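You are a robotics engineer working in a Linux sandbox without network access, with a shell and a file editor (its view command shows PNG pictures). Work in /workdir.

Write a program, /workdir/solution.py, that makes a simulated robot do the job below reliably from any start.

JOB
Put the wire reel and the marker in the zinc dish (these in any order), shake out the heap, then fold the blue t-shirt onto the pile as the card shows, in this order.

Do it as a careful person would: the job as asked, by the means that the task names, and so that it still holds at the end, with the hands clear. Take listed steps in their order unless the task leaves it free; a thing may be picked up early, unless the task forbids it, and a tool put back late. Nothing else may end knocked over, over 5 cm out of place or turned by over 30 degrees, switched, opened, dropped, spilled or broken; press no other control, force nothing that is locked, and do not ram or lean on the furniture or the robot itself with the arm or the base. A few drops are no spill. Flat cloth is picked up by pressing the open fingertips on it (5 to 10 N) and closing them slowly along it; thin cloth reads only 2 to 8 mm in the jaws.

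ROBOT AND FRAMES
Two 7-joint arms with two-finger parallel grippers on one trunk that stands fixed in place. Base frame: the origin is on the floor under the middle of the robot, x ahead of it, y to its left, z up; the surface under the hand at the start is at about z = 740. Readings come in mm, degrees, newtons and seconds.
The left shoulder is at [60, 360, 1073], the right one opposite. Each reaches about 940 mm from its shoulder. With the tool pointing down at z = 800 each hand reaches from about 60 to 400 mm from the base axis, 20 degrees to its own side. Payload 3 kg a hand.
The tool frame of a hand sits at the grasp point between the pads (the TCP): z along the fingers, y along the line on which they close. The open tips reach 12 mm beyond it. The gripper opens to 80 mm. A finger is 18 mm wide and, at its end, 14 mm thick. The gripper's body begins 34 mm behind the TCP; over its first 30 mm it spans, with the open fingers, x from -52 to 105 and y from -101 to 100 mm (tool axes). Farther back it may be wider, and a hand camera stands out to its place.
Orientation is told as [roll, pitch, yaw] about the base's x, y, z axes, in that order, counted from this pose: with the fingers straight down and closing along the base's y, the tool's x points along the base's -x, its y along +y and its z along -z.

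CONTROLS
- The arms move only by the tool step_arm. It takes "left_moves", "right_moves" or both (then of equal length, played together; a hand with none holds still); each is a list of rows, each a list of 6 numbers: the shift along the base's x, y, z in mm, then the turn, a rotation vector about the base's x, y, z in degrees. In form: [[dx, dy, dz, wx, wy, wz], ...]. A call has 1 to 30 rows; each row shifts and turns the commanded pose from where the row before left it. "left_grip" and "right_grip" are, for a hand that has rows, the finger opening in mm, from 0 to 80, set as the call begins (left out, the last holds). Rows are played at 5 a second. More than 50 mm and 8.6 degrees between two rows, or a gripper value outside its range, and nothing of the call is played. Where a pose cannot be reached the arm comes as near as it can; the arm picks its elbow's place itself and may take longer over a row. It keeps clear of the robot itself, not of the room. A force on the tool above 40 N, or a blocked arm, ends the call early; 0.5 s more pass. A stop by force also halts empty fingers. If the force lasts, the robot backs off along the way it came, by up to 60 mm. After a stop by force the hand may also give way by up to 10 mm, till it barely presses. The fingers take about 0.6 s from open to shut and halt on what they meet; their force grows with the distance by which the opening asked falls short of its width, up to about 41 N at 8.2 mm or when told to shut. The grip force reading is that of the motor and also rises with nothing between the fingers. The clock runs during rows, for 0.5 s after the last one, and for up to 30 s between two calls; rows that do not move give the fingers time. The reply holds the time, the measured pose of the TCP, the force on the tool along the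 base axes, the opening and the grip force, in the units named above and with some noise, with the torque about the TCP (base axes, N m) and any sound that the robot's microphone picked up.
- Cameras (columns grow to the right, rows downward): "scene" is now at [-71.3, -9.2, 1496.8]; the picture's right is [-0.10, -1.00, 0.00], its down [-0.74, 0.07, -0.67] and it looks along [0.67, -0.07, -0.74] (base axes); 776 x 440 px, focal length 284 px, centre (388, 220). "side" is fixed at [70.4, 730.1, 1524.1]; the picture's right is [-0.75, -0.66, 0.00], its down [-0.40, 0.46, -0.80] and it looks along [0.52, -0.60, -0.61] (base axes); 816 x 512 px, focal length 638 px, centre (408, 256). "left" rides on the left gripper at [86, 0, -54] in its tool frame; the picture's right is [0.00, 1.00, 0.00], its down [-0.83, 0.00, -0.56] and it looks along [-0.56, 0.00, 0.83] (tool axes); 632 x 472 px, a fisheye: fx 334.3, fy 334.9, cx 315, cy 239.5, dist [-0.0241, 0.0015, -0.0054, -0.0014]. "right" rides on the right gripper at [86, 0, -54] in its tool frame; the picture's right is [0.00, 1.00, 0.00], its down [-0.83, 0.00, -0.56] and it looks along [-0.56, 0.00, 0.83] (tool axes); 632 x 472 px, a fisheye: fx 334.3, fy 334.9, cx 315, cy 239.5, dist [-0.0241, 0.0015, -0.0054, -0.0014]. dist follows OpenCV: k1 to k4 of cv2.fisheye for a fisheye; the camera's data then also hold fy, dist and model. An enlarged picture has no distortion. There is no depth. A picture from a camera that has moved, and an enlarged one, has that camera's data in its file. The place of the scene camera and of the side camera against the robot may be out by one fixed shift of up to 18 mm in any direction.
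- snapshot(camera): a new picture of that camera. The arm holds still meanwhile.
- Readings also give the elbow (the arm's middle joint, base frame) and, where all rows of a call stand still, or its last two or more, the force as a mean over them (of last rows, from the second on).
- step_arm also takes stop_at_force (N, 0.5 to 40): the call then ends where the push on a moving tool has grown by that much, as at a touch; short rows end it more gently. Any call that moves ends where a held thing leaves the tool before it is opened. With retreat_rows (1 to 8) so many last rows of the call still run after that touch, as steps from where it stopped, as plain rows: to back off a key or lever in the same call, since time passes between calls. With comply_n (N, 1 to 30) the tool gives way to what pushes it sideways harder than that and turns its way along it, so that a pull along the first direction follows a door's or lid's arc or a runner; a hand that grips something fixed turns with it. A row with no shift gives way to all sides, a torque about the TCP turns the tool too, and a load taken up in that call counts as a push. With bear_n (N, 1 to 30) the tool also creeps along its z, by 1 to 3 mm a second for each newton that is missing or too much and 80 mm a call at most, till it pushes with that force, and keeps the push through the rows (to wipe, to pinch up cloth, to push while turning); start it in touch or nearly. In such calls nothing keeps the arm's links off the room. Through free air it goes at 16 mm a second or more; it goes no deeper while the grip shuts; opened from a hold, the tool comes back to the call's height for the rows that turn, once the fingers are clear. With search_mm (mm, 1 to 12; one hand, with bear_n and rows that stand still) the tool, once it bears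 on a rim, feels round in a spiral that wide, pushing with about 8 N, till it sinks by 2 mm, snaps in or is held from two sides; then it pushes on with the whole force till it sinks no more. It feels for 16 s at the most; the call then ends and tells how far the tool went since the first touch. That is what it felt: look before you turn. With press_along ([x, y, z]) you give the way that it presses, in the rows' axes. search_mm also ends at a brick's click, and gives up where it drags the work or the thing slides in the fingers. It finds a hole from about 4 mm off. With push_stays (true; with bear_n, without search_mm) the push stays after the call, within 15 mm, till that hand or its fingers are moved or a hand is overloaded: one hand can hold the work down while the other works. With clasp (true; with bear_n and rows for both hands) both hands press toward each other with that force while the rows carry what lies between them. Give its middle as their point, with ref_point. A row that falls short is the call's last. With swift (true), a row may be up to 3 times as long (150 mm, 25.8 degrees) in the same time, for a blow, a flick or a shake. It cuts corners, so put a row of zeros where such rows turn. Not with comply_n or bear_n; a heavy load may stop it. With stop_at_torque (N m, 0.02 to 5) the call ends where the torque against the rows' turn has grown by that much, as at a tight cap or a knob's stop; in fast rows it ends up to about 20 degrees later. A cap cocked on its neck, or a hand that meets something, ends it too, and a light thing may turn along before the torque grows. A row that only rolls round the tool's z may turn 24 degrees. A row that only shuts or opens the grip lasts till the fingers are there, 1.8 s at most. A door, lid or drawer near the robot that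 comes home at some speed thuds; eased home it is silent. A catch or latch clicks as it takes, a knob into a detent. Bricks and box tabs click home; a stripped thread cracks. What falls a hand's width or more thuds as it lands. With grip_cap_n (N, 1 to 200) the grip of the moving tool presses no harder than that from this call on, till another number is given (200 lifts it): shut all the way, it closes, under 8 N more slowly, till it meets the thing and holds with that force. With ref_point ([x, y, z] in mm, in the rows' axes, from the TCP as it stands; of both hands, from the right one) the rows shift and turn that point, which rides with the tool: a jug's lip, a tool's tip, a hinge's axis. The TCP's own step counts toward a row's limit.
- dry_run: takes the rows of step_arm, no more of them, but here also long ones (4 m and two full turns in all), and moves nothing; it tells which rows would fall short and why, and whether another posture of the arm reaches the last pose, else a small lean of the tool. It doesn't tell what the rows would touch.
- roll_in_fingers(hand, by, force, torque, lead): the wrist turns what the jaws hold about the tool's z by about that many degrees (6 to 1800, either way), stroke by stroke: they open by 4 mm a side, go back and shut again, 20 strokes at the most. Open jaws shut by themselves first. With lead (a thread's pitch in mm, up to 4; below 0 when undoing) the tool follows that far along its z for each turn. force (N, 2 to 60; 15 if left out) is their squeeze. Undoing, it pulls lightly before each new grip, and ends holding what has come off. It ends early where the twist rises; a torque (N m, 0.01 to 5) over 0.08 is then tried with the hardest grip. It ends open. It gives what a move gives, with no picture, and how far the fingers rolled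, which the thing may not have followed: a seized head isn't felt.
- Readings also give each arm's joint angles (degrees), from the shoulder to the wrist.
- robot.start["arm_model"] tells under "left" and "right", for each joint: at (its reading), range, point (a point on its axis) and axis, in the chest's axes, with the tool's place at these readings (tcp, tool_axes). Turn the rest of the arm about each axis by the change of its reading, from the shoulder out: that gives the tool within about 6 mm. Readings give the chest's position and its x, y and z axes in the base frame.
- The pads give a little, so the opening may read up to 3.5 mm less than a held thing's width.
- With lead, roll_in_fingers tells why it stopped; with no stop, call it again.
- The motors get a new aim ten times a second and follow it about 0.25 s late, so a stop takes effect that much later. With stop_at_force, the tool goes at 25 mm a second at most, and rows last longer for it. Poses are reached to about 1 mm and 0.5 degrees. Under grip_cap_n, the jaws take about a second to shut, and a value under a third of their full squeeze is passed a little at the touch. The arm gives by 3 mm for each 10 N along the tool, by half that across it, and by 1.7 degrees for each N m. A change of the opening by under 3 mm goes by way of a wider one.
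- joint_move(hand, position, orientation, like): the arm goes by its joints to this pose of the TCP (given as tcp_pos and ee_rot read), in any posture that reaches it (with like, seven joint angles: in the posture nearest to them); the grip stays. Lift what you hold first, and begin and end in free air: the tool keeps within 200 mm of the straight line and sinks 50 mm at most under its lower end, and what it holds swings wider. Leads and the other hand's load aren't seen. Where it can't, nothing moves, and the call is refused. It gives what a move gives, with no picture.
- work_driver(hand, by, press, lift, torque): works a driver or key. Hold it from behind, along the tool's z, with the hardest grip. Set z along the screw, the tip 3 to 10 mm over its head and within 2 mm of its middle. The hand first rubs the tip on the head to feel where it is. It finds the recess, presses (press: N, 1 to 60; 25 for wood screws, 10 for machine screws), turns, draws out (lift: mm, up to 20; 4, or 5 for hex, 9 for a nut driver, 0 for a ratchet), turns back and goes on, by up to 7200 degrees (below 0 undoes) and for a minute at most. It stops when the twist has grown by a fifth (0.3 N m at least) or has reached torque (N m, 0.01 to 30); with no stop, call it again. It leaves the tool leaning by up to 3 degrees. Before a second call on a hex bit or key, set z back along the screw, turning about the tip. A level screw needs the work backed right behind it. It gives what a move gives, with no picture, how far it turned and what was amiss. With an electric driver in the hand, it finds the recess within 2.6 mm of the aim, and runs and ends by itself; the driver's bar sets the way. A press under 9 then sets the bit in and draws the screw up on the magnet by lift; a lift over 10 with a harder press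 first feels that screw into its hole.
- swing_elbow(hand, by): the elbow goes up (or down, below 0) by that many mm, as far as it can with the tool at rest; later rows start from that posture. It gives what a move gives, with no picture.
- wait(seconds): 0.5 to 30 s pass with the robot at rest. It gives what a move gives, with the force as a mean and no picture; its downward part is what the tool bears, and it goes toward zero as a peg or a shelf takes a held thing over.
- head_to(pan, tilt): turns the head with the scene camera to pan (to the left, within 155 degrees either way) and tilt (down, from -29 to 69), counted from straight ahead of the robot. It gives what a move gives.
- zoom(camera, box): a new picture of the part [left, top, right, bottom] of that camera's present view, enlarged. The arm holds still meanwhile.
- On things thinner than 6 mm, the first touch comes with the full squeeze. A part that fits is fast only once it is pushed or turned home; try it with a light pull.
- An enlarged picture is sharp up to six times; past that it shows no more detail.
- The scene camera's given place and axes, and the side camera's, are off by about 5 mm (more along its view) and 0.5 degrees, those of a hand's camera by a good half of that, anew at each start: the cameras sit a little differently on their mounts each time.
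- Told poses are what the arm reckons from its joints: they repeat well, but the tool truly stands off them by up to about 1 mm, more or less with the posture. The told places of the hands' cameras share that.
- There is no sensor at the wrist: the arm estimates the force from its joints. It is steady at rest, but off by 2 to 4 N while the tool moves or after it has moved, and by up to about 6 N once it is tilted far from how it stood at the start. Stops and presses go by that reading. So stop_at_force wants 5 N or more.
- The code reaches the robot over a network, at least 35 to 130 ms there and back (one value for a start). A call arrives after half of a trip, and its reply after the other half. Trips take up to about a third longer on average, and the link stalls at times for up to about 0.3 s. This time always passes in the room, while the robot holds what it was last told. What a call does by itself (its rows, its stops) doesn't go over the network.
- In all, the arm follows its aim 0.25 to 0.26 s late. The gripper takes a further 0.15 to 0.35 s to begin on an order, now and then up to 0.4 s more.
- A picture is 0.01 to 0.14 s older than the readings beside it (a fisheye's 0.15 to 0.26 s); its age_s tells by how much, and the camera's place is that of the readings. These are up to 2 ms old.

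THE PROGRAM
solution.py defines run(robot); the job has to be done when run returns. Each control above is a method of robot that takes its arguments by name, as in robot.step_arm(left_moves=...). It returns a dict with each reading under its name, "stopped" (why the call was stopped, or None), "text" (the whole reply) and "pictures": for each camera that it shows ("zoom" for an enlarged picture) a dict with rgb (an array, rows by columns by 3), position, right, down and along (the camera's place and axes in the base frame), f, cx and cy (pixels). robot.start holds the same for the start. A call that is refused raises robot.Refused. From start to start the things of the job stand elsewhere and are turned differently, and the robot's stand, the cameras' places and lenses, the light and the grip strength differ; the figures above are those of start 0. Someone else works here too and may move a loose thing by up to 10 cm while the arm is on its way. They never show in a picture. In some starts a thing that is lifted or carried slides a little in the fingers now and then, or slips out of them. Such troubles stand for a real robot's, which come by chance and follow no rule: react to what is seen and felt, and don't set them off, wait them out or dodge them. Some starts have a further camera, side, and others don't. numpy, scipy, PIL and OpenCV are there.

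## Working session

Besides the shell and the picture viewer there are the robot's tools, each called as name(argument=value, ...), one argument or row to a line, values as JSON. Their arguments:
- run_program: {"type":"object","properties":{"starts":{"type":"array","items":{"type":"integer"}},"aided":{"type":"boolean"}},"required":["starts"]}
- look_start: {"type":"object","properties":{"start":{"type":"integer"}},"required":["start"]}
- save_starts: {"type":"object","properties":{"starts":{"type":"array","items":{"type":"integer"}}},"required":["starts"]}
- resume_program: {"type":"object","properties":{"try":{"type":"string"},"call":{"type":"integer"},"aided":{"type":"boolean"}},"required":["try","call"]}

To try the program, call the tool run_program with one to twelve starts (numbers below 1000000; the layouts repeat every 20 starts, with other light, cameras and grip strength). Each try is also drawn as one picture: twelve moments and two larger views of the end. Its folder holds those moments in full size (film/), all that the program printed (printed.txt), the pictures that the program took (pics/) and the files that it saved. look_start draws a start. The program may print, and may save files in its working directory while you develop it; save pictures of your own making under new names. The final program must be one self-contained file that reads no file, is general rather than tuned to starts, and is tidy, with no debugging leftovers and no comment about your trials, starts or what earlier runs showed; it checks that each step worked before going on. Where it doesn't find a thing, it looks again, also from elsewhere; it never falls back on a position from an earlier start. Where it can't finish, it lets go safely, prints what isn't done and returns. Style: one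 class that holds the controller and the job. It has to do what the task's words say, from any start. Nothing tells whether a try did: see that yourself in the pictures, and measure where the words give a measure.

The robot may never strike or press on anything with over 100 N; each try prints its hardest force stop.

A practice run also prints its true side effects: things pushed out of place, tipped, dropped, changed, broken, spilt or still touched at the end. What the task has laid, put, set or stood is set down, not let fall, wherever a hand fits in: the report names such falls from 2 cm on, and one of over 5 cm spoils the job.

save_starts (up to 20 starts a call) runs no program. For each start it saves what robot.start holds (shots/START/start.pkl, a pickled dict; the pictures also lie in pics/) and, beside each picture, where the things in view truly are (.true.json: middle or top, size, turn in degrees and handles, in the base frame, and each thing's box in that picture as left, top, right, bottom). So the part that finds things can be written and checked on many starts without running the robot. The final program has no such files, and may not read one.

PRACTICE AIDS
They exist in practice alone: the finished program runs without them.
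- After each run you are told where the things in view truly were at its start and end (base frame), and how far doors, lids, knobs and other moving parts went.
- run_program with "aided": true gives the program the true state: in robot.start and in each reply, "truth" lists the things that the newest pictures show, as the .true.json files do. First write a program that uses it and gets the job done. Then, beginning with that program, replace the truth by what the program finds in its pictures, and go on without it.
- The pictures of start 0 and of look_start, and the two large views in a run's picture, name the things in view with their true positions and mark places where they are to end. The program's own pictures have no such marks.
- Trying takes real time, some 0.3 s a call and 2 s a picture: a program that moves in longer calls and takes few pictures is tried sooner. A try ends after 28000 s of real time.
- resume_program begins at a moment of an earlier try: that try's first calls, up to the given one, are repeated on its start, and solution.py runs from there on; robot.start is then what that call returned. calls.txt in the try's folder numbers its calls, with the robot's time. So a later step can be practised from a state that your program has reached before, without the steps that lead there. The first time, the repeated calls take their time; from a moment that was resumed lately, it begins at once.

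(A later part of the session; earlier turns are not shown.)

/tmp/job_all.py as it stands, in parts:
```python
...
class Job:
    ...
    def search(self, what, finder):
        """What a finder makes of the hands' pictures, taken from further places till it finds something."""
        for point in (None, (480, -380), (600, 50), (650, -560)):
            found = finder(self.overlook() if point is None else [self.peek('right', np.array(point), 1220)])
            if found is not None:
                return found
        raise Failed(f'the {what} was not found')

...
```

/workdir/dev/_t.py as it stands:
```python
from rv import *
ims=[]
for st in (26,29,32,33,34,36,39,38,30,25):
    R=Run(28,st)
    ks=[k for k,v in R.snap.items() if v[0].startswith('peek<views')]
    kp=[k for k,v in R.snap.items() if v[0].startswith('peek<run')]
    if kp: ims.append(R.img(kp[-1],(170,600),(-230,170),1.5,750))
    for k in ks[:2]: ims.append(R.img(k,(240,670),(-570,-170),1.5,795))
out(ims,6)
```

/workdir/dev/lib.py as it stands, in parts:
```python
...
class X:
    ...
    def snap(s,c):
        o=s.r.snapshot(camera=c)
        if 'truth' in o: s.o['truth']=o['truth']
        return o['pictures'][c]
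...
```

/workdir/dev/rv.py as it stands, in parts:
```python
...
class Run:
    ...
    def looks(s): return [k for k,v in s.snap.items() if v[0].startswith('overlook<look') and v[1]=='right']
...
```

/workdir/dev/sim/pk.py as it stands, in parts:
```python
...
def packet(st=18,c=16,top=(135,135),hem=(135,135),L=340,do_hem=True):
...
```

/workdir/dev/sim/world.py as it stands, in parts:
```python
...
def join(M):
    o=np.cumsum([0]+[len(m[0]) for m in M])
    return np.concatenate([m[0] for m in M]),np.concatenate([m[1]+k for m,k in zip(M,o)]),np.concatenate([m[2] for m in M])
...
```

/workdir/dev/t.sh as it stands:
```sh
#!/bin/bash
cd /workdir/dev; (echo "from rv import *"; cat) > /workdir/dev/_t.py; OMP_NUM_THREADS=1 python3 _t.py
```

View /workdir/dev/out/a.png

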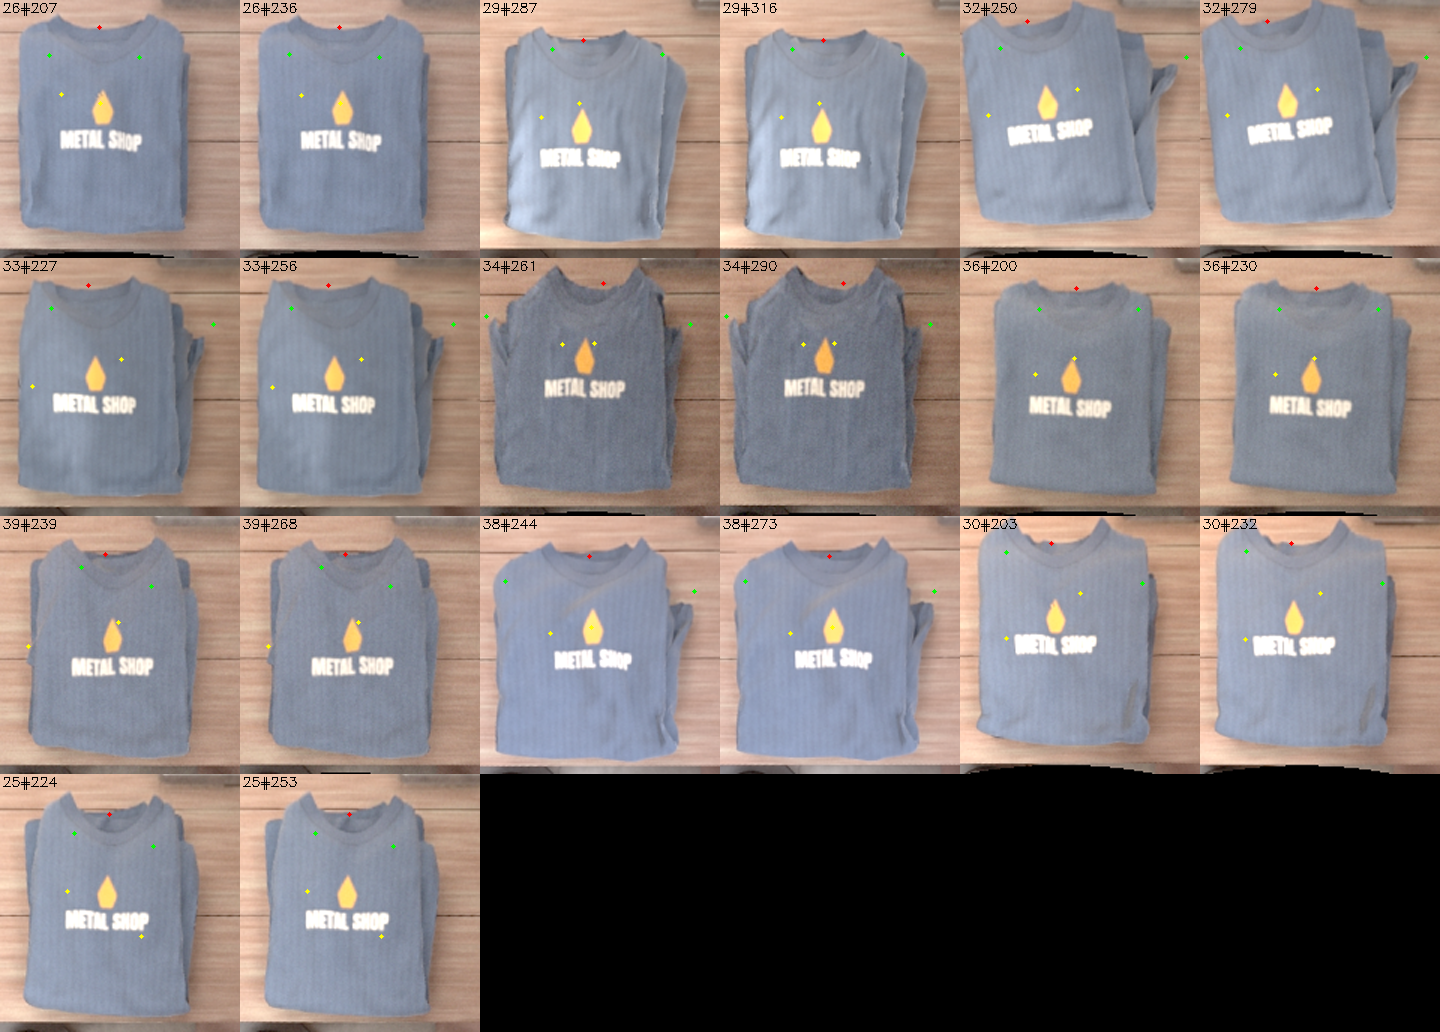

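```bash
cd /workdir/dev; ./t.sh <<'E'
ims=[]
for st in (26,30,36,39,25,29,32,33,34,38):
    R=Run(28,st)
    kp=[k for k,v in R.snap.items() if v[0].startswith('peek') and v[1]=='left'][-1]
    ks=[k for k in R.looks() if k<kp]
    ims.append(R.img(ks[-2],(230,900),(-200,200),1.7,745))
    ims.append(R.img(kp,(230,900),(-200,200),1.7,750))
out(ims,6)
E
cd /workdir/runs; for s in 26 29 32 33 34 36 39 38 30 25; do echo "== $s"; awk '/   packet/{f=1} f&&/^     shirt/{print substr($0,6,130)} f&&/^PAT/{print} /measure_pile/&&f&&/snapshot/&&0{exit}' 028_start$s/log.txt | awk '/shirt/{printf "top %s; ", $(NF-2)} /PAT/{printf "[pat %s %s] ", $4,$10}'; echo; done
```

```text
== 26
top 1174; top 823; [pat 813, 824,] top 819; [pat 811, 827,] top 819; [pat 812, 824,] top 819; top 819; 
== 29
top 1173; top 827; [pat 811, 823,] top 819; [pat 819, 819,] top 818; [pat 816, 824,] top 818; top 818; 
== 32
top 1196; top 822; [pat 807, 823,] top 822; [pat 812, 819,] top 822; [pat 808, 816,] top 820; top 824; 
== 33
top 1183; top 824; [pat 816, 827,] [pat 816, 829,] top 820; [pat 821, 828,] top 819; top 819; 
== 34
top 1195; top 820; [pat 825, 825,] top 820; [pat 822, 819,] top 819; [pat 819, 819,] top 817; top 817; 
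== 36
top 1187; top 821; [pat 824, 821,] [pat 825, 819,] [pat 822, 816,] top 820; top 820; 
== 39
top 1181; top 826; [pat 815, 822,] top 821; [pat 815, 818,] top 821; [pat 817, 816,] top 821; top 821; 
== 38
top 1190; top 828; [pat 825, 832,] [pat 815, 830,] top 823; [pat 815, 824,] top 823; top 822; top 822; top 822; 
== 30
top 1183; top 827; [pat 812, 827,] top 824; [pat 811, 827,] top 824; [pat 813, 823,] top 824; top 824; 
== 25
top 1185; top 821; [pat 811, 829,] top 818; [pat 813, 831,] [pat 813, 826,] top 818; top 818; 
```

View /workdir/dev/out/a.png

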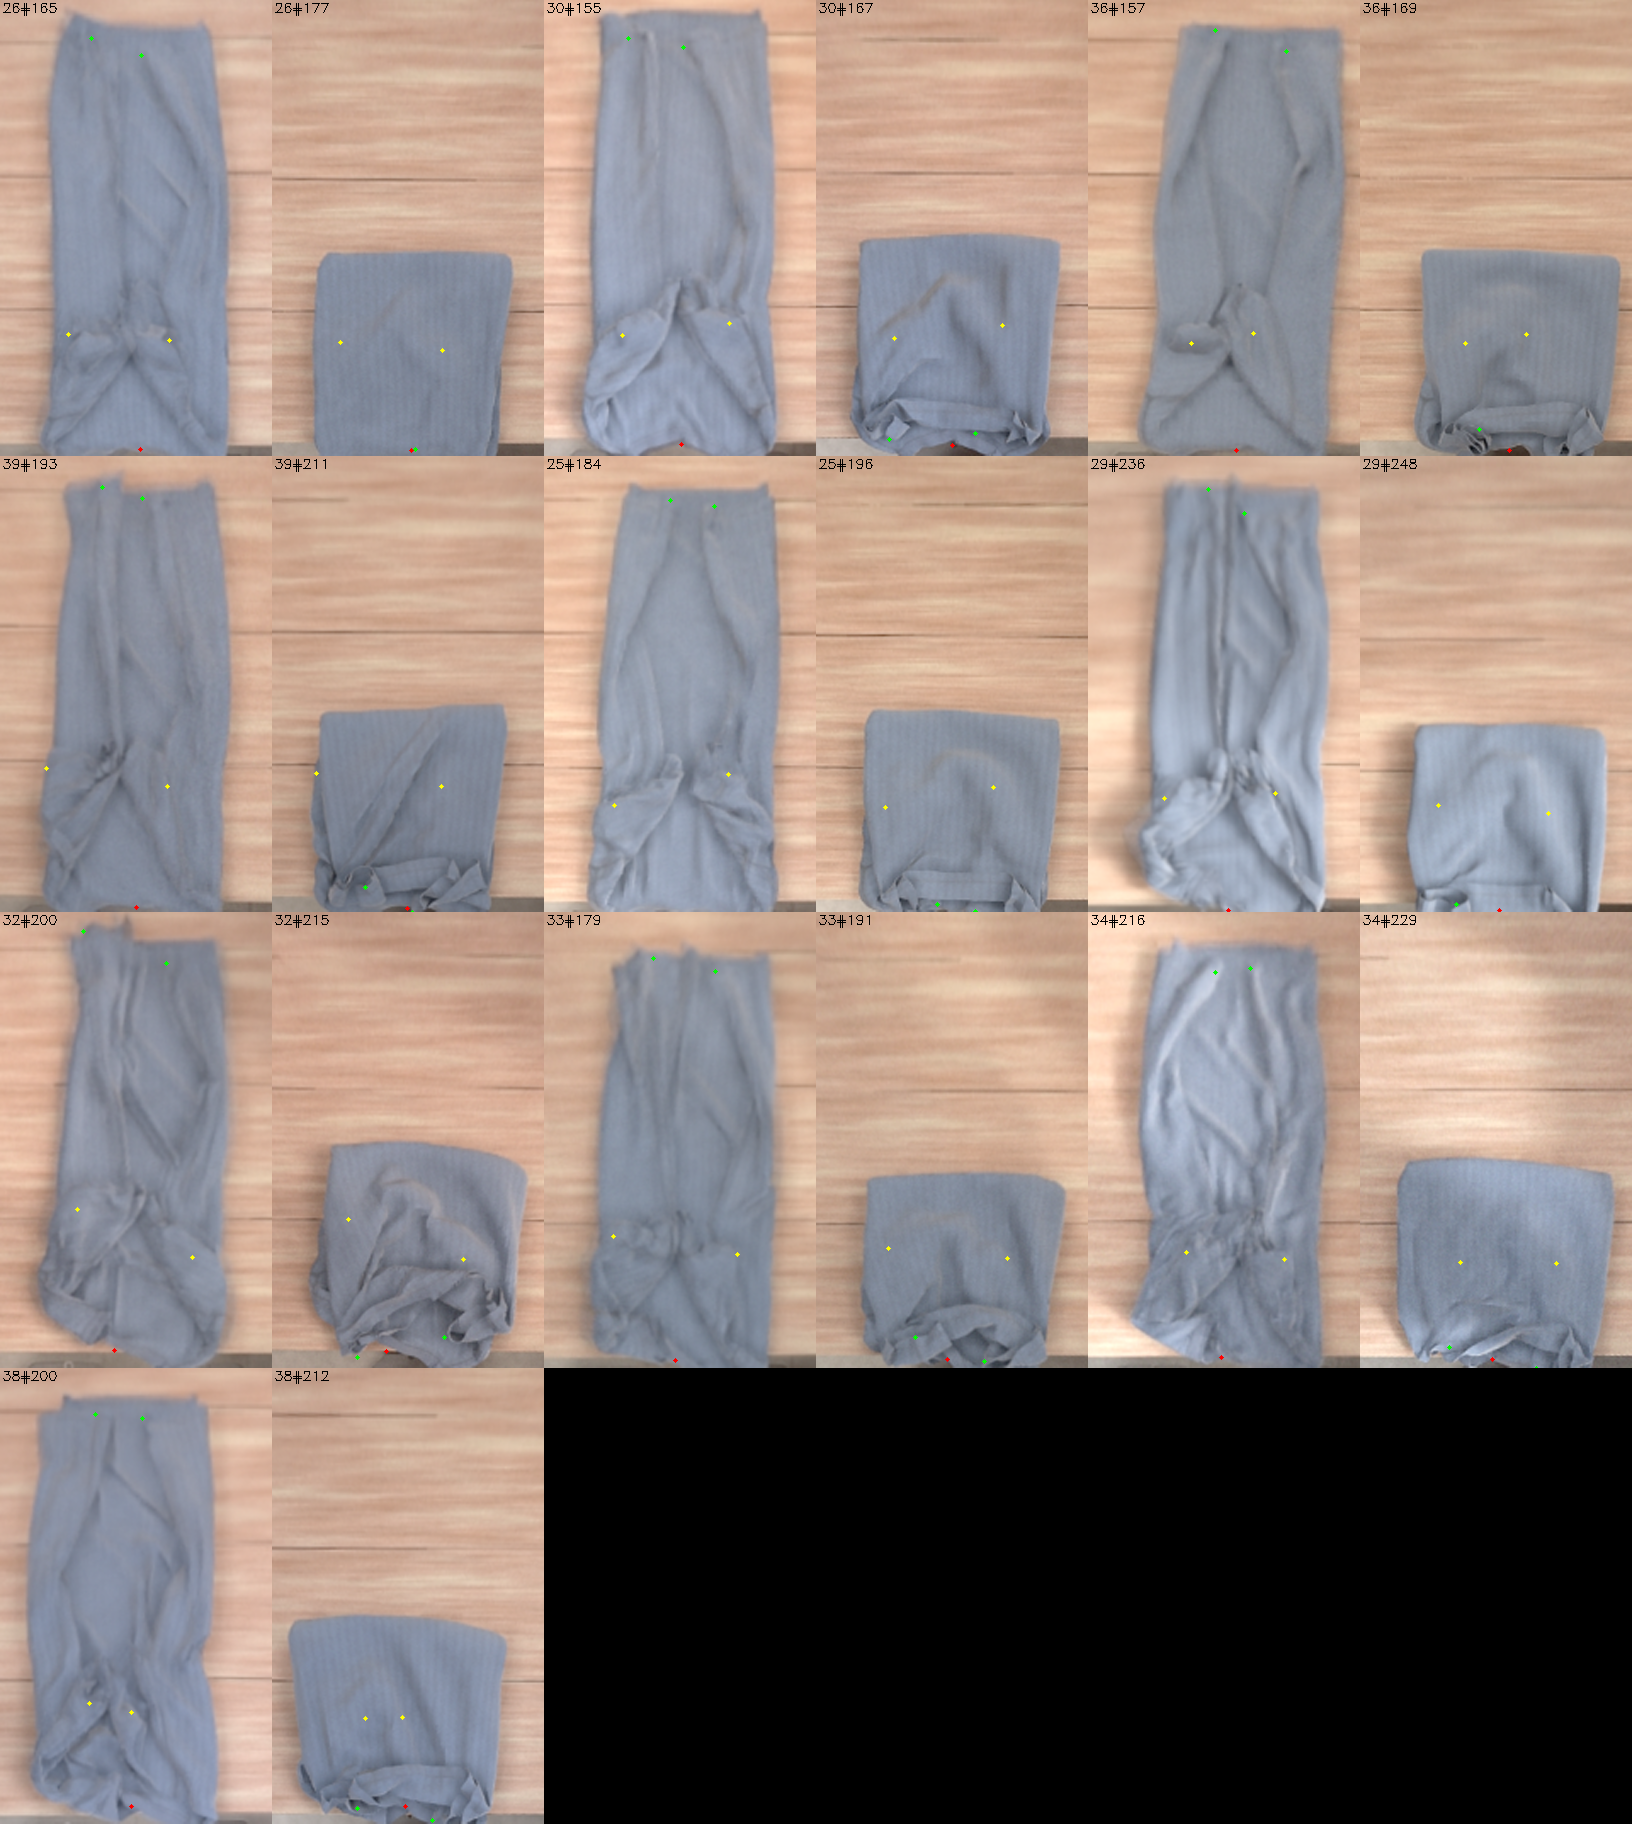

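```bash
cd /workdir/runs; echo 31; grep -A22 "   hem" 028_start31/log.txt | cut -c1-260; echo 24; grep -A22 "corner left" 028_start24/log.txt | cut -c1-240; echo 38;  awk '/   pile \[443/{f=1} f' 028_start38/log.txt | cut -c1-200 | head -50
```

```text
31
   hem [108, 670] [-100, 672]
#193 t310.3|3756 press<pinch 6  l:858,77,894 F1,0,1 w33.5 r[-3,-20,-12] q[15,60,8,58,-10,43,10] r:849,-130,894 F-1,0,0 w33.8 r[4,-13,-3] q[8,57,14,61,-15,50,25]
#194 t312.5|3775 press<pinch 3  l:858,78,763 F0,1,0 w33.5 r[0,-22,-13] q[17,75,4,50,-12,34,13] r:849,-131,763 F-1,0,1 w33.8 r[0,-18,-3] q[12,69,7,59,-20,36,32]
#195 t313.8|3792 press<pinch 3  l:861,77,759 F0,1,6 w33.5 r[0,-22,-13] q[17,77,5,47,-11,34,13] r:850,-130,760 F-2,0,3 w33.8 r[0,-18,-3] q[12,70,7,58,-20,36,31]
#196 t315.6|3821 pinch<turn_over 1  l:861,76,758 F-1,0,7 w1.9 r[0,-22,-13] q[17,78,5,46,-11,35,13] r:851,-130,759 F-2,-1,6 w3.1 r[0,-18,-3] q[12,71,7,57,-20,36,31]
#197 t319.7|3941 carry<turn_over 16  l:302,103,795 F1,0,0 w1.9 r[0,-1,-12] q[26,10,15,163,-22,8,50] r:293,-100,798 F0,0,0 w3.1 r[0,0,-3] q[20,9,22,163,-25,9,70]
     ! stopped in row 16 (right hand): the force on the tool passed its limit at 40 N (the readings are from after the stop); the commanded pose is now the measured one
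FAILED the shirt slipped out or the hand met something
#198 t320.7|3962 put_down 2  l:451,159,851 F1,-4,0 w1.9 r[0,0,-12] q[7,8,19,149,-6,23,19] r:450,-78,851 F-2,2,2 w3.1 r[0,0,-3] q[9,14,25,141,-13,27,48]
#199 t322.4|3987 let_go<put_down 1  l:451,160,850 F1,1,-1 w80.0 r[0,0,-13] q[7,8,19,150,-7,23,19] r:450,-80,850 F-1,-1,2 w80.0 r[0,0,-3] q[9,14,25,142,-13,26,49]
#200 t324.0|3994 let_go<put_down 1  l:452,160,940 F1,-1,-1 w80.0 r[0,0,-12] q[6,-6,21,148,4,39,12] r:449,-80,940 F-1,1,1 w80.0 r[0,0,-3] q[6,0,30,140,0,40,40]
TIMEOUT
24
   corner left [220, 616] [233, 664]
#151 t249.7|3580 press<pinch 6  l:814,101,891 F0,0,1 w33.8 r[-3,-7,0] q[15,55,6,63,-6,55,21]
#152 t251.2|3589 press<pinch 3  l:816,100,758 F2,3,0 w33.8 r[0,-10,0] q[18,68,3,61,-9,42,24]
#153 t252.4|3603 press<pinch 3  l:817,100,756 F0,4,7 w33.8 r[0,-11,0] q[18,68,3,60,-9,42,24]
#154 t258.0|3681 pinch<turn_over 1  l:818,99,756 F0,2,6 w3.3 r[0,-11,0] q[18,68,3,59,-9,43,24]
#155 t260.7|3730 carry<turn_over 10  l:857,-51,799 F2,1,1 w1.9 r[-36,-47,17] q[25,88,4,40,-8,-4,32]
     ! left hand out of reach, approached as far as the arm can: row 9 (row 9: joint 2 at its end (1 is at the shoulder); short by 9.0 mm and 16.0 degrees) / stopped in row 9 (left hand): the force on the tool passed its limit at 78 N (the 
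FAILED the shirt slipped out or the hand met something
#156 t264.0|3780 put_down 5  l:452,88,862 F0,2,0 w1.9 r[0,-1,1] q[28,10,6,143,-3,26,38]
#157 t265.6|3800 let_go<put_down 1  l:452,89,863 F0,1,0 w80.0 r[0,-1,1] q[28,10,6,143,-3,26,37]
#158 t267.2|3802 let_go<put_down 1  l:454,88,953 F0,1,1 w80.0 r[0,0,1] q[28,-2,7,140,0,42,35]
#159 t268.7|3804 shake_out head_to 
#160 t270.6|3806 rest<overlook 6  l:330,141,1400 F0,1,2 w80.0 r[0,0,0] q[29,-27,6,96,3,111,36] r:329,-280,1400 F-1,1,0 w79.6 r[0,0,0] q[-4,-38,10,103,7,115,7]
#161 t0.0|3808 overlook<look snapshot left
     shirt 442,70,765 778,-153,765 418,-166,745 458,14,755 234,-64,718 top 796 open 0.41
#162 t0.0|3810 overlook<look snapshot right
   fits 133919 0
   collar [699, -4, 225] 6.348158
   grab right [814, -135]
#163 t273.2|3813 press<pinch 6  r:791,-139,892 F0,0,3 w39.8 r[0,0,98] q[9,52,12,66,-11,63,-77]
#164 t274.6|3822 press<pinch 3  r:791,-138,756 F0,2,1 w39.8 r[0,-4,98] q[8,65,13,64,-10,51,-78]
#165 t275.8|3839 press<pinch 3  r:791,-137,755 F2,1,6 w39.8 r[0,-4,98] q[8,66,13,64,-10,51,-78]
#166 t281.4|3910 pinch<grab_sleeve 1  r:791,-137,754 F1,-1,7 w3.6 r[-1,-4,97] q[8,65,13,64,-10,51,-78]
38
   pile [443, -359] [357, 322] 0.57
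#279 t422.7|4465 push_pile 7  r:453,-161,787 F-2,1,1 w80.0 r[0,30,90] q[39,24,-5,134,-33,45,-28]
#280 t423.9|4467 push_pile 3  r:453,-164,756 F0,1,1 w80.0 r[0,30,90] q[39,28,-6,133,-34,41,-26]
#281 t426.3|4516 shove<push_pile 30  r:453,-240,757 F-2,-1,0 w80.0 r[0,30,90] q[35,25,-11,141,-42,35,-28]
     ! stopped in row 10 (right hand): the force on the tool passed its limit at 40 N (the readings are from after the stop); the commanded pose is now the measured one
#282 t427.8|4551 shove<push_pile 27  r:453,-272,758 F-1,2,1 w80.0 r[0,30,90] q[33,24,-14,143,-45,32,-28]
     ! stopped in row 5 (right hand): the force on the tool passed its limit at 40 N (the readings are from after the stop); the commanded pose is now the measured one
#283 t429.9|4618 shove<push_pile 24  r:455,-326,764 F-1,1,1 w80.0 r[0,30,90] q[30,22,-18,146,-51,29,-29]
     ! stopped in row 8 (right hand): the force on the tool passed its limit at 40 N (the readings are from after the stop); the commanded pose is now the measured one
#284 t431.1|4644 shove<push_pile 18  r:456,-340,767 F-2,2,0 w80.0 r[0,30,90] q[29,22,-20,146,-52,28,-30]
     ! stopped in row 4 (right hand): the force on the tool passed its limit at 40 N (the readings are from after the stop); the commanded pose is now the measured one
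#285 t433.1|4682 shove<push_pile 17  r:457,-390,773 F-1,2,3 w80.0 r[0,29,91] q[25,21,-24,148,-58,25,-33]
     ! stopped in row 8 (right hand): the force on the tool passed its limit at 40 N (the readings are from after the stop); the commanded pose is now the measured one
#286 t434.9|4715 shove<push_pile 12  r:457,-434,775 F-2,2,3 w80.0 r[0,29,91] q[22,21,-28,148,-62,22,-34]
     ! stopped in row 7 (right hand): the force on the tool passed its limit at 40 N (the readings are from after the stop); the commanded pose is now the measured one
#287 t437.0|4748 shove<push_pile 8  r:457,-504,776 F0,2,1 w80.0 r[0,29,91] q[16,24,-33,146,-68,17,-37]
#288 t438.3|4762 push_pile 3  r:456,-475,925 F-1,1,1 w80.0 r[0,29,91] q[19,-9,-28,153,-53,42,-58]
#289 t440.0|4764 peek<pile_view 6  r:375,-682,1201 F-1,0,2 w80.0 r[0,0,0] q[2,-27,-39,120,-16,82,-31]
#290 t0.0|4767 peek<pile_view snapshot right
     shirt 566,-536,781 555,-799,753 490,-680,789 479,-610,784 607,-676,781 top 822 open 0.30
#291 t442.1|4769 rest<overlook 6  l:330,210,1400 F1,0,0 w80.0 r[0,0,0] q[32,-33,-2,100,-1,113,30] r:331,-210,1400 F-2,0,2 w80.0 r[0,0,0] q[8,-34,12,100,7,113,20]
#292 t0.0|4771 overlook<search snapshot left
#293 t0.0|4772 overlook<search snapshot right
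#294 t443.5|4774 peek<search 3  r:405,-380,1220 F-1,-1,1 w80.0 r[0,0,0] q[3,-38,-5,132,-3,86,0]
#295 t0.0|4776 peek<search snapshot right
#296 t445.2|4777 peek<search 5  r:526,51,1219 F0,1,1 w80.0 r[0,0,0] q[19,13,26,81,-6,87,45]
#297 t0.0|4779 peek<search snapshot right
#298 t447.1|4782 peek<search 6  r:575,-562,1220 F-2,0,0 w80.0 r[0,0,0] q[-12,-2,-9,98,0,83,-21]
#299 t0.0|4783 peek<search snapshot right
   pile [514, -629] [377, 239] -90.0
#300 t450.0|4787 push_pile 7  r:524,-473,786 F-1,2,0 w80.0 r[0,30,90] q[-2,23,-8,137,-63,30,-41]
#301 t451.3|4790 push_pile 3  r:526,-473,775 F-2,4,5 w80.0 r[0,30,90] q[-2,26,-8,135,-64,30,-40]
     ! stopped in row 3 (right hand): the force on the tool passed its limit at 52 N (the readings are from after the stop); the commanded pose is now the measured one
#302 t452.3|4801 shove<push_pile 4  r:526,-476,775 F-1,0,2 w80.0 r[0,30,90] q[-2,26,-8,135,-64,30,-40]
     ! stopped in row 2 (right hand): the force on the tool passed its limit at 40 N (the readings are from after the stop); the commanded pose is now the measured one
#303 t454.2|4825 shove<push_pile 3  r:526,-504,775 F-1,0,1 w80.0 r[0,30,90] q[-4,26,-10,134,-65,28,-42]
#304 t455.5|4845 push_pile 3  r:526,-474,925 F-1,1,2 w80.0 r[0,30,90] q[-3,3,-4,141,-47,43,-60]
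#305 t457.2|4847 peek<pile_view 6  r:445,-640,1199 F-2,0,0 w80.0 r[0,0,0] q[-17,-16,-17,117,-4,79,-32]
#306 t0.0|4849 peek<pile_view snapshot right
     shirt 566,-536,781 555,-799,753 490,-680,789 479,-610,784 607,-677,781 top 822 open 0.30
#307 t459.3|4852 rest<overlook 6  l:330,210,1400 F0,-1,0 w80.0 r[0,0,0] q[32,-33,-2,100,-1,113,30] r:330,-210,1399 F-1,0,1 w80.0 r[0,0,0] q[-6,-36,18,100,12,114,14]
#308 t0.0|4854 overlook<search snapshot left
#309 t0.0|4855 overlook<search snapshot right
#310 t460.8|4857 peek<search 3  r:406,-380,1220 F-1,0,2 w80.0 r[0,0,0] q[-10,-38,5,132,3,86,-7]
#311 t0.0|4859 peek<search snapshot right
#312 t463.3|4862 peek<search 5  r:526,50,1220 F0,1,2 w80.0 r[0,0,0] q[7,15,41,81,-10,88,47]
#313 t0.0|4864 peek<search snapshot right
#314 t465.4|4867 peek<search 6  r:575,-560,1220 F-2,0,1 w80.0 r[0,0,0] q[-24,-2,3,99,0,83,-21]
#315 t0.0|4868 peek<search snapshot right
   pile [516, -625] [381, 240] -90.0
```

```bash
cd /workdir/dev; ./t.sh <<'E'
import ast
print('v   ',' '.join('%4d'%v for v in range(80,680,40)))
for n,sts in ((28,(26,39,25,29,36,30,33,32,34,38)),):
  for st in sts:
    R=Run(n,st);print('==',st)
    for i,l in enumerate(R.L):
        if l.startswith('   strip') or l.startswith('   packet'):
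            a=[ast.literal_eval(x) for x in re.findall(r'\[[^\]]*\]',l)]
            if l.startswith('   strip'):
                if a!=globals().get('prev'):
                    print('  L ',' '.join('%4d'%v for v in a[0]),' | R',' '.join('%4d'%-v for v in a[1]))
                prev=a
            else: print('  packet(80+30k)',a[2],[-x for x in a[3]],a[0],a[1])
        if l.startswith('   draw_in'): print(l,end=' ')
        if 'pinch<draw_in' in l and 'press' not in l: print(re.search(r' w[\d.]+',l)[0])
R=Run(28,38)
ims=[R.img(k,(200,900),(-1000,-200),1.3,790) for k in (278,290,306)]
ims+=[cv2.resize(ld(R.snap[k][2])['rgb'][:,:,::-1],(416,364)) for k in (278,290,306)]
out(ims,3)
E
```

```text
v      80  120  160  200  240  280  320  360  400  440  480  520  560  600  640
== 26
  L   132  124  122  120  118  120  120  120  124  124  124  128  126  120  114  | R  132  132  132  132  132  136  136  132  130  124  122  116  110  106  100
   draw_in right [-136, 280]  w3.4
  L   132  124  122  120  118  120  120  120  122  124  124  128  126  120  114  | R  132  132  132  132  128  128  130  130  130  126  124  118  112  108  102
  packet(80+30k) [132, 130, 132, 132, 134, 132, 130, 126, 114, 0] [130, 130, 132, 132, 134, 134, 136, 136, 132, 0] [72, 327] [-80, 330]
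== 39
  L   124  120  128  132  128  116  114  114  116  114  110  106  100  100  106  | R  144  148  150  150  150  150  146  146  142  134  128  122  116  110  104
   draw_in right [-150, 240]  w2.6
  L   128  120  126  132  128  118  114  114  114  112  108  104   98   96  104  | R  128  128  130  126  128  132  136  136  134  134  130  124  120  116  110
  L   128  120  126  132  128  118  114  114  114  112  108  104   98   96  102  | R  128  128  130  126  128  132  136  136  134  134  130  124  120  116  110
  packet(80+30k) [130, 126, 128, 132, 134, 132, 126, 124, 114, 0] [124, 128, 126, 128, 130, 132, 134, 136, 134, 0] [72, 328] [-80, 336]
== 25
  L   148  148  144  132  132  136  138  134  126  120  116  112  106  100   92  | R  142  144  142  132  132  132  130  130  128  130  130  126  120  118  118
   draw_in left [147, 120]  w6.8
  L   128  128  130  130  130  134  138  136  130  126  118  114  108  102   96  | R  142  140  140  128  130  130  128  128  128  128  126  124  118  116  116
   draw_in left [135, 280]  w5.2
  L   136  134  134  126  120  124  128  126  124  120  118  114  108  104   98  | R  142  144  140  130  130  132  130  128  128  128  126  124  120  118  116
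   draw_in right [-144, 120]  w4.8
  L   134  132  130  124  118  124  124  126  124  120  116  114  108  104   98  | R  132  124  128  128  130  132  130  130  128  130  130  126  120  118  118
   draw_in right [-132, 270]  w1.8
  L   136  134  134  124  120  124  128  126  124  120  116  114  110  104   98  | R  134  128  128  126  126  124  128  130  128  128  126  124  120  118  116
  packet(80+30k) [138, 138, 132, 132, 126, 128, 128, 130, 124, 0] [136, 136, 132, 134, 136, 140, 142, 142, 140, 0] [70, 335] [-84, 330]
== 29
  L   108  126  136  120  118  122  124  124  126  124  126  128  128  130  128  | R  138  140  138  138  140  142  146  148  148  142  142  136  130  124  120
   draw_in right [-143, 280]  w1.8
  L   108  130  136  120  118  122  124  124  124  124  126  128  128  130  128  | R  136  134  130  128  126  118  122  126  130  134  134  134  130  126  122
   draw_in left [130, 590]  w2.4
  L   110  130  138  120  120  122  126  124  124  122  118  114  110  110  112  | R  136  134  130  128  122  118  122  126  130  134  134  134  130  126  122
   draw_in right [-127, 580]  w5.4
  L   108  130  138  120  118  122  126  124  124  122  120  114  114  112  112  | R  136  134  130  128  126  122  126  128  128  126  124  122  112  106  108
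  L   106  130  138  120  118  122  126  124  124  122  120  118  114  112  112  | R  136  134  130  128  126  122  126  128  128  126  124  122  112  106  108
  packet(80+30k) [120, 126, 132, 128, 126, 128, 124, 128, 82, 0] [136, 134, 138, 140, 138, 138, 138, 134, 122, 0] [70, 320] [-82, 324]
== 36
  L   146  136  132  132  132  134  138  138  134  124  116  118  114  106   98  | R  126  124  124  124  126  126  130  134  134  138  136  132  128  124  126
   draw_in left [134, 260]  w1.7
  L   144  138  130  126  122  124  130  132  130  124  118  118  114  108  102  | R  126  124  124  124  126  126  130  134  134  138  134  130  126  122  126
  L   144  138  130  126  122  124  130  132  130  124  118  118  116  110  102  | R  126  124  124  124  126  126  130  134  134  138  136  130  128  122  126
  packet(80+30k) [140, 138, 132, 130, 128, 132, 132, 132, 134, 0] [132, 138, 140, 144, 144, 146, 144, 144, 140, 0] [77, 334] [-89, 331]
== 30
  L   142  140  132  126  126  130  132  132  130  128  128  126  122  118  124  | R  142  142  140  140  142  142  144  140  136  126  118  116  114  110  110
   draw_in right [-143, 250]  w4.8
  L   142  140  132  126  126  130  132  132  130  128  128  126  122  120  124  | R  140  136  132  130  124  126  130  128  128  126  124  120  116  114  110
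  L   142  140  132  126  126  130  132  132  130  128  128  126  122  120  124  | R  140  138  132  130  124  126  130  128  128  126  124  120  116  114  110
  packet(80+30k) [142, 140, 134, 128, 132, 132, 132, 134, 132, 0] [142, 138, 138, 138, 142, 144, 146, 142, 144, 0] [77, 334] [-89, 336]
== 33
  L   106  126  130  130  120  122  124  124  128  126  124  120  118  130  142  | R  122  126  128  128  128  130  130  128  126  124  126  126  122  120  116
   draw_in left [137, 610]  w4.7
  L   110  126  132  132  120  122  122  122  122  118  114  106   96   98   98  | R  122  126  128  128  128  130  130  128  128  124  126  126  126  120  116
  L   110  126  132  132  120  122  122  122  122  118  114  106   96   98   98  | R  122  126  128  128  128  130  130  128  128  124  126  126  126  120  118
  packet(80+30k) [108, 130, 126, 130, 126, 120, 122, 122, 124, 0] [120, 124, 128, 132, 136, 142, 146, 150, 146, 0] [64, 337] [-90, 339]
== 32
  L    94  144  154  142  130  116  116  112  108  106  106  100  106  118  132  | R  124  132  132  126  128  132  136  138  136  130  126  124  122  118  112
   draw_in left [153, 170]  w6.6
  L    78  124  132  120  118  114  114  112  110  108  110  104  110  120  134  | R  124  132  132  126  130  134  136  138  136  132  130  124  122  118  110
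   draw_in left [132, 610]  w6.9
  L    84  128  136  124  120  112  110  106  102   98   94   86   80   86   96  | R  124  132  132  126  128  134  136  138  136  132  130  126  122  120  112
   draw_in right [-133, 280]  w5.0
  L    82  128  136  124  120  112  110  108  102   98   94   88   80   86   94  | R  128  134  134  126  128  126  126  134  132  132  130  126  126  120  114
  L    82  128  136  124  120  112  110  108  102   98   94   88   80   84   94  | R  128  134  134  124  128  126  126  134  132  132  130  126  126  122  114
  packet(80+30k) [98, 126, 136, 136, 128, 126, 112, 112, 110, 96] [118, 144, 146, 148, 154, 158, 160, 164, 158, 68] [57, 355] [-109, 344]
== 34
  L   102  142  132  126  132  134  140  144  146  140  134  130  124  118  108  | R  134  134  136  132  134  136  140  142  140  140  138  134  130  128  124
   draw_in left [135, 280]  w7.2
  L    90  142  128  116  118  118  126  132  134  132  130  128  124  120  114  | R  134  134  132  132  134  136  138  140  140  140  138  134  130  128  124
   draw_in right [-135, 280]  w0.0
 w2.5
  L    90  142  128  116  116  116  126  130  134  132  130  126  124  118  112  | R  136  136  136  132  128  124  124  132  136  136  134  134  130  130  126
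   draw_in right [-130, 580]  w5.3
  L    86  142  128  116  118  116  128  132  134  136  130  130  128  120  114  | R  134  134  136  132  132  126  128  130  130  130  128  122  114  114  112
   draw_in right [-131, 240]  w4.6
  L    86  142  128  116  116  114  126  132  134  132  130  130  124  118  112  | R  132  130  130  126  124  126  128  132  134  132  128  124  116  118  114
  packet(80+30k) [126, 144, 142, 146, 146, 144, 144, 140, 138, 0] [132, 136, 138, 142, 144, 148, 150, 150, 144, 0] [92, 347] [-102, 338]
== 38
  L   142  150  138  140  144  150  154  152  142  142  142  138  134  132  126  | R  126  130  136  140  142  146  146  144  140  136  132  132  130  124  122
   draw_in left [150, 280]  w4.3
  L   126  154  138  130  126  126  134  138  138  140  138  138  134  132  126  | R  124  130  136  136  142  146  146  144  140  134  126  130  128  124  122
   draw_in right [-146, 270]  w3.5
  L   124  148  134  126  124  126  132  136  138  140  136  136  132  128  124  | R  130  132  130  126  122  110  124  128  128  128  130  132  130  126  124
   draw_in left [149, 120]  w4.3
  L   108  138  130  130  130  130  136  142  140  140  138  138  134  132  126  | R  126  132  130  126  120  108  122  124  126  126  130  130  128  124  124
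   draw_in left [134, 580]  w2.0
  L   110  138  130  130  130  132  136  138  136  134  128  122  114  114  108  | R  126  132  130  126  120  110  122  128  128  128  130  128  128  124  122
  packet(80+30k) [116, 140, 136, 132, 136, 138, 140, 140, 140, 0] [132, 140, 142, 146, 150, 150, 152, 154, 116, 0] [93, 339] [-105, 326]
```

View /workdir/dev/out/a.png

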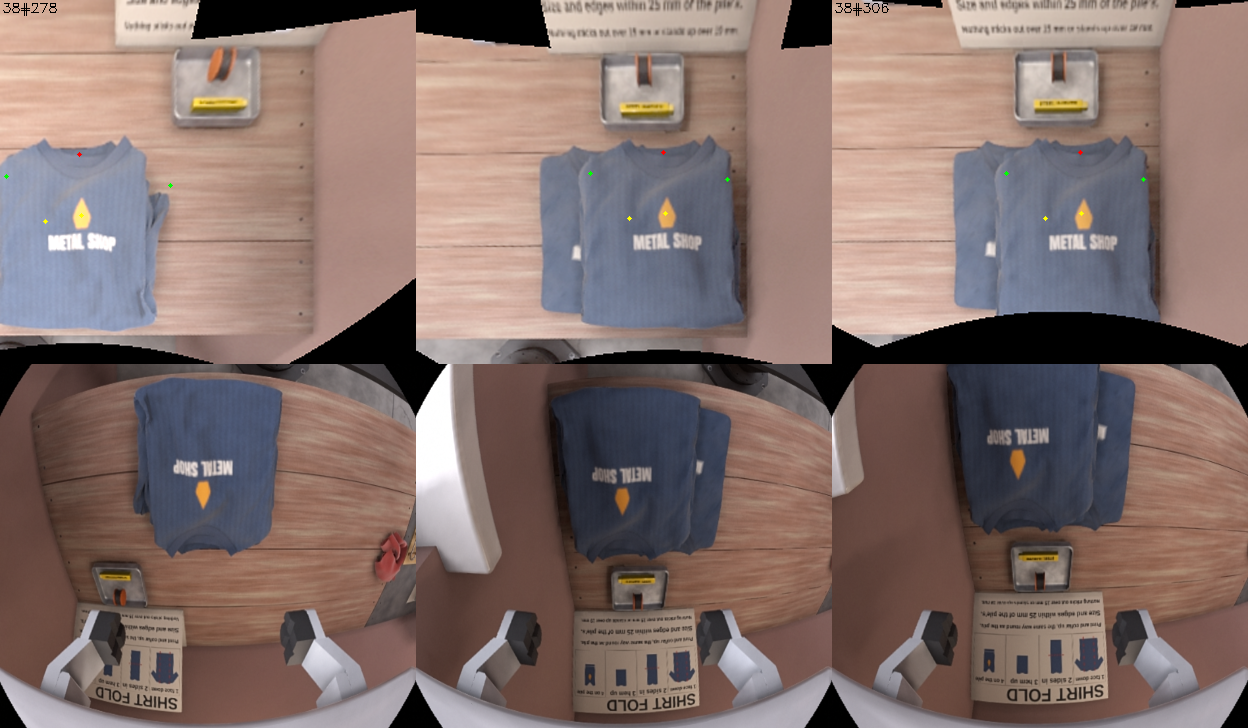

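```bash
cd /workdir/dev; ./t.sh <<'E'
import ast
ims=[]
for st in (26,39,33,32,25,36,34,38):
    R=Run(28,st);L=R.L
    F=np.array(ast.literal_eval([l for l in L if l.startswith('FLAT')][-1][5:]),float)
    idx=[i for i,l in enumerate(L) if l.startswith('   corner')][:2]
    for i in idx:
        k=int(re.match(r'#(\d+)',[l for l in L[:i] if l.startswith('#')][-1])[1])
        hp=[re.search(r' [lr]:(\S+)',l)[1] for l in L[i:i+14] if 'turn_over' in l and 'press' not in l]
        pts=[np.array(p.split(','),float) for p in hp]
        ims.append(R.img(k,(330,900),(-270,270),1.35,745,pts=pts))
    k=[k2 for k2 in R.looks() if k2>k][0]
    ims.append(R.img(k,(330,900),(-270,270),1.35,745))
out(ims,6)
E
```

```text
(no output)
```

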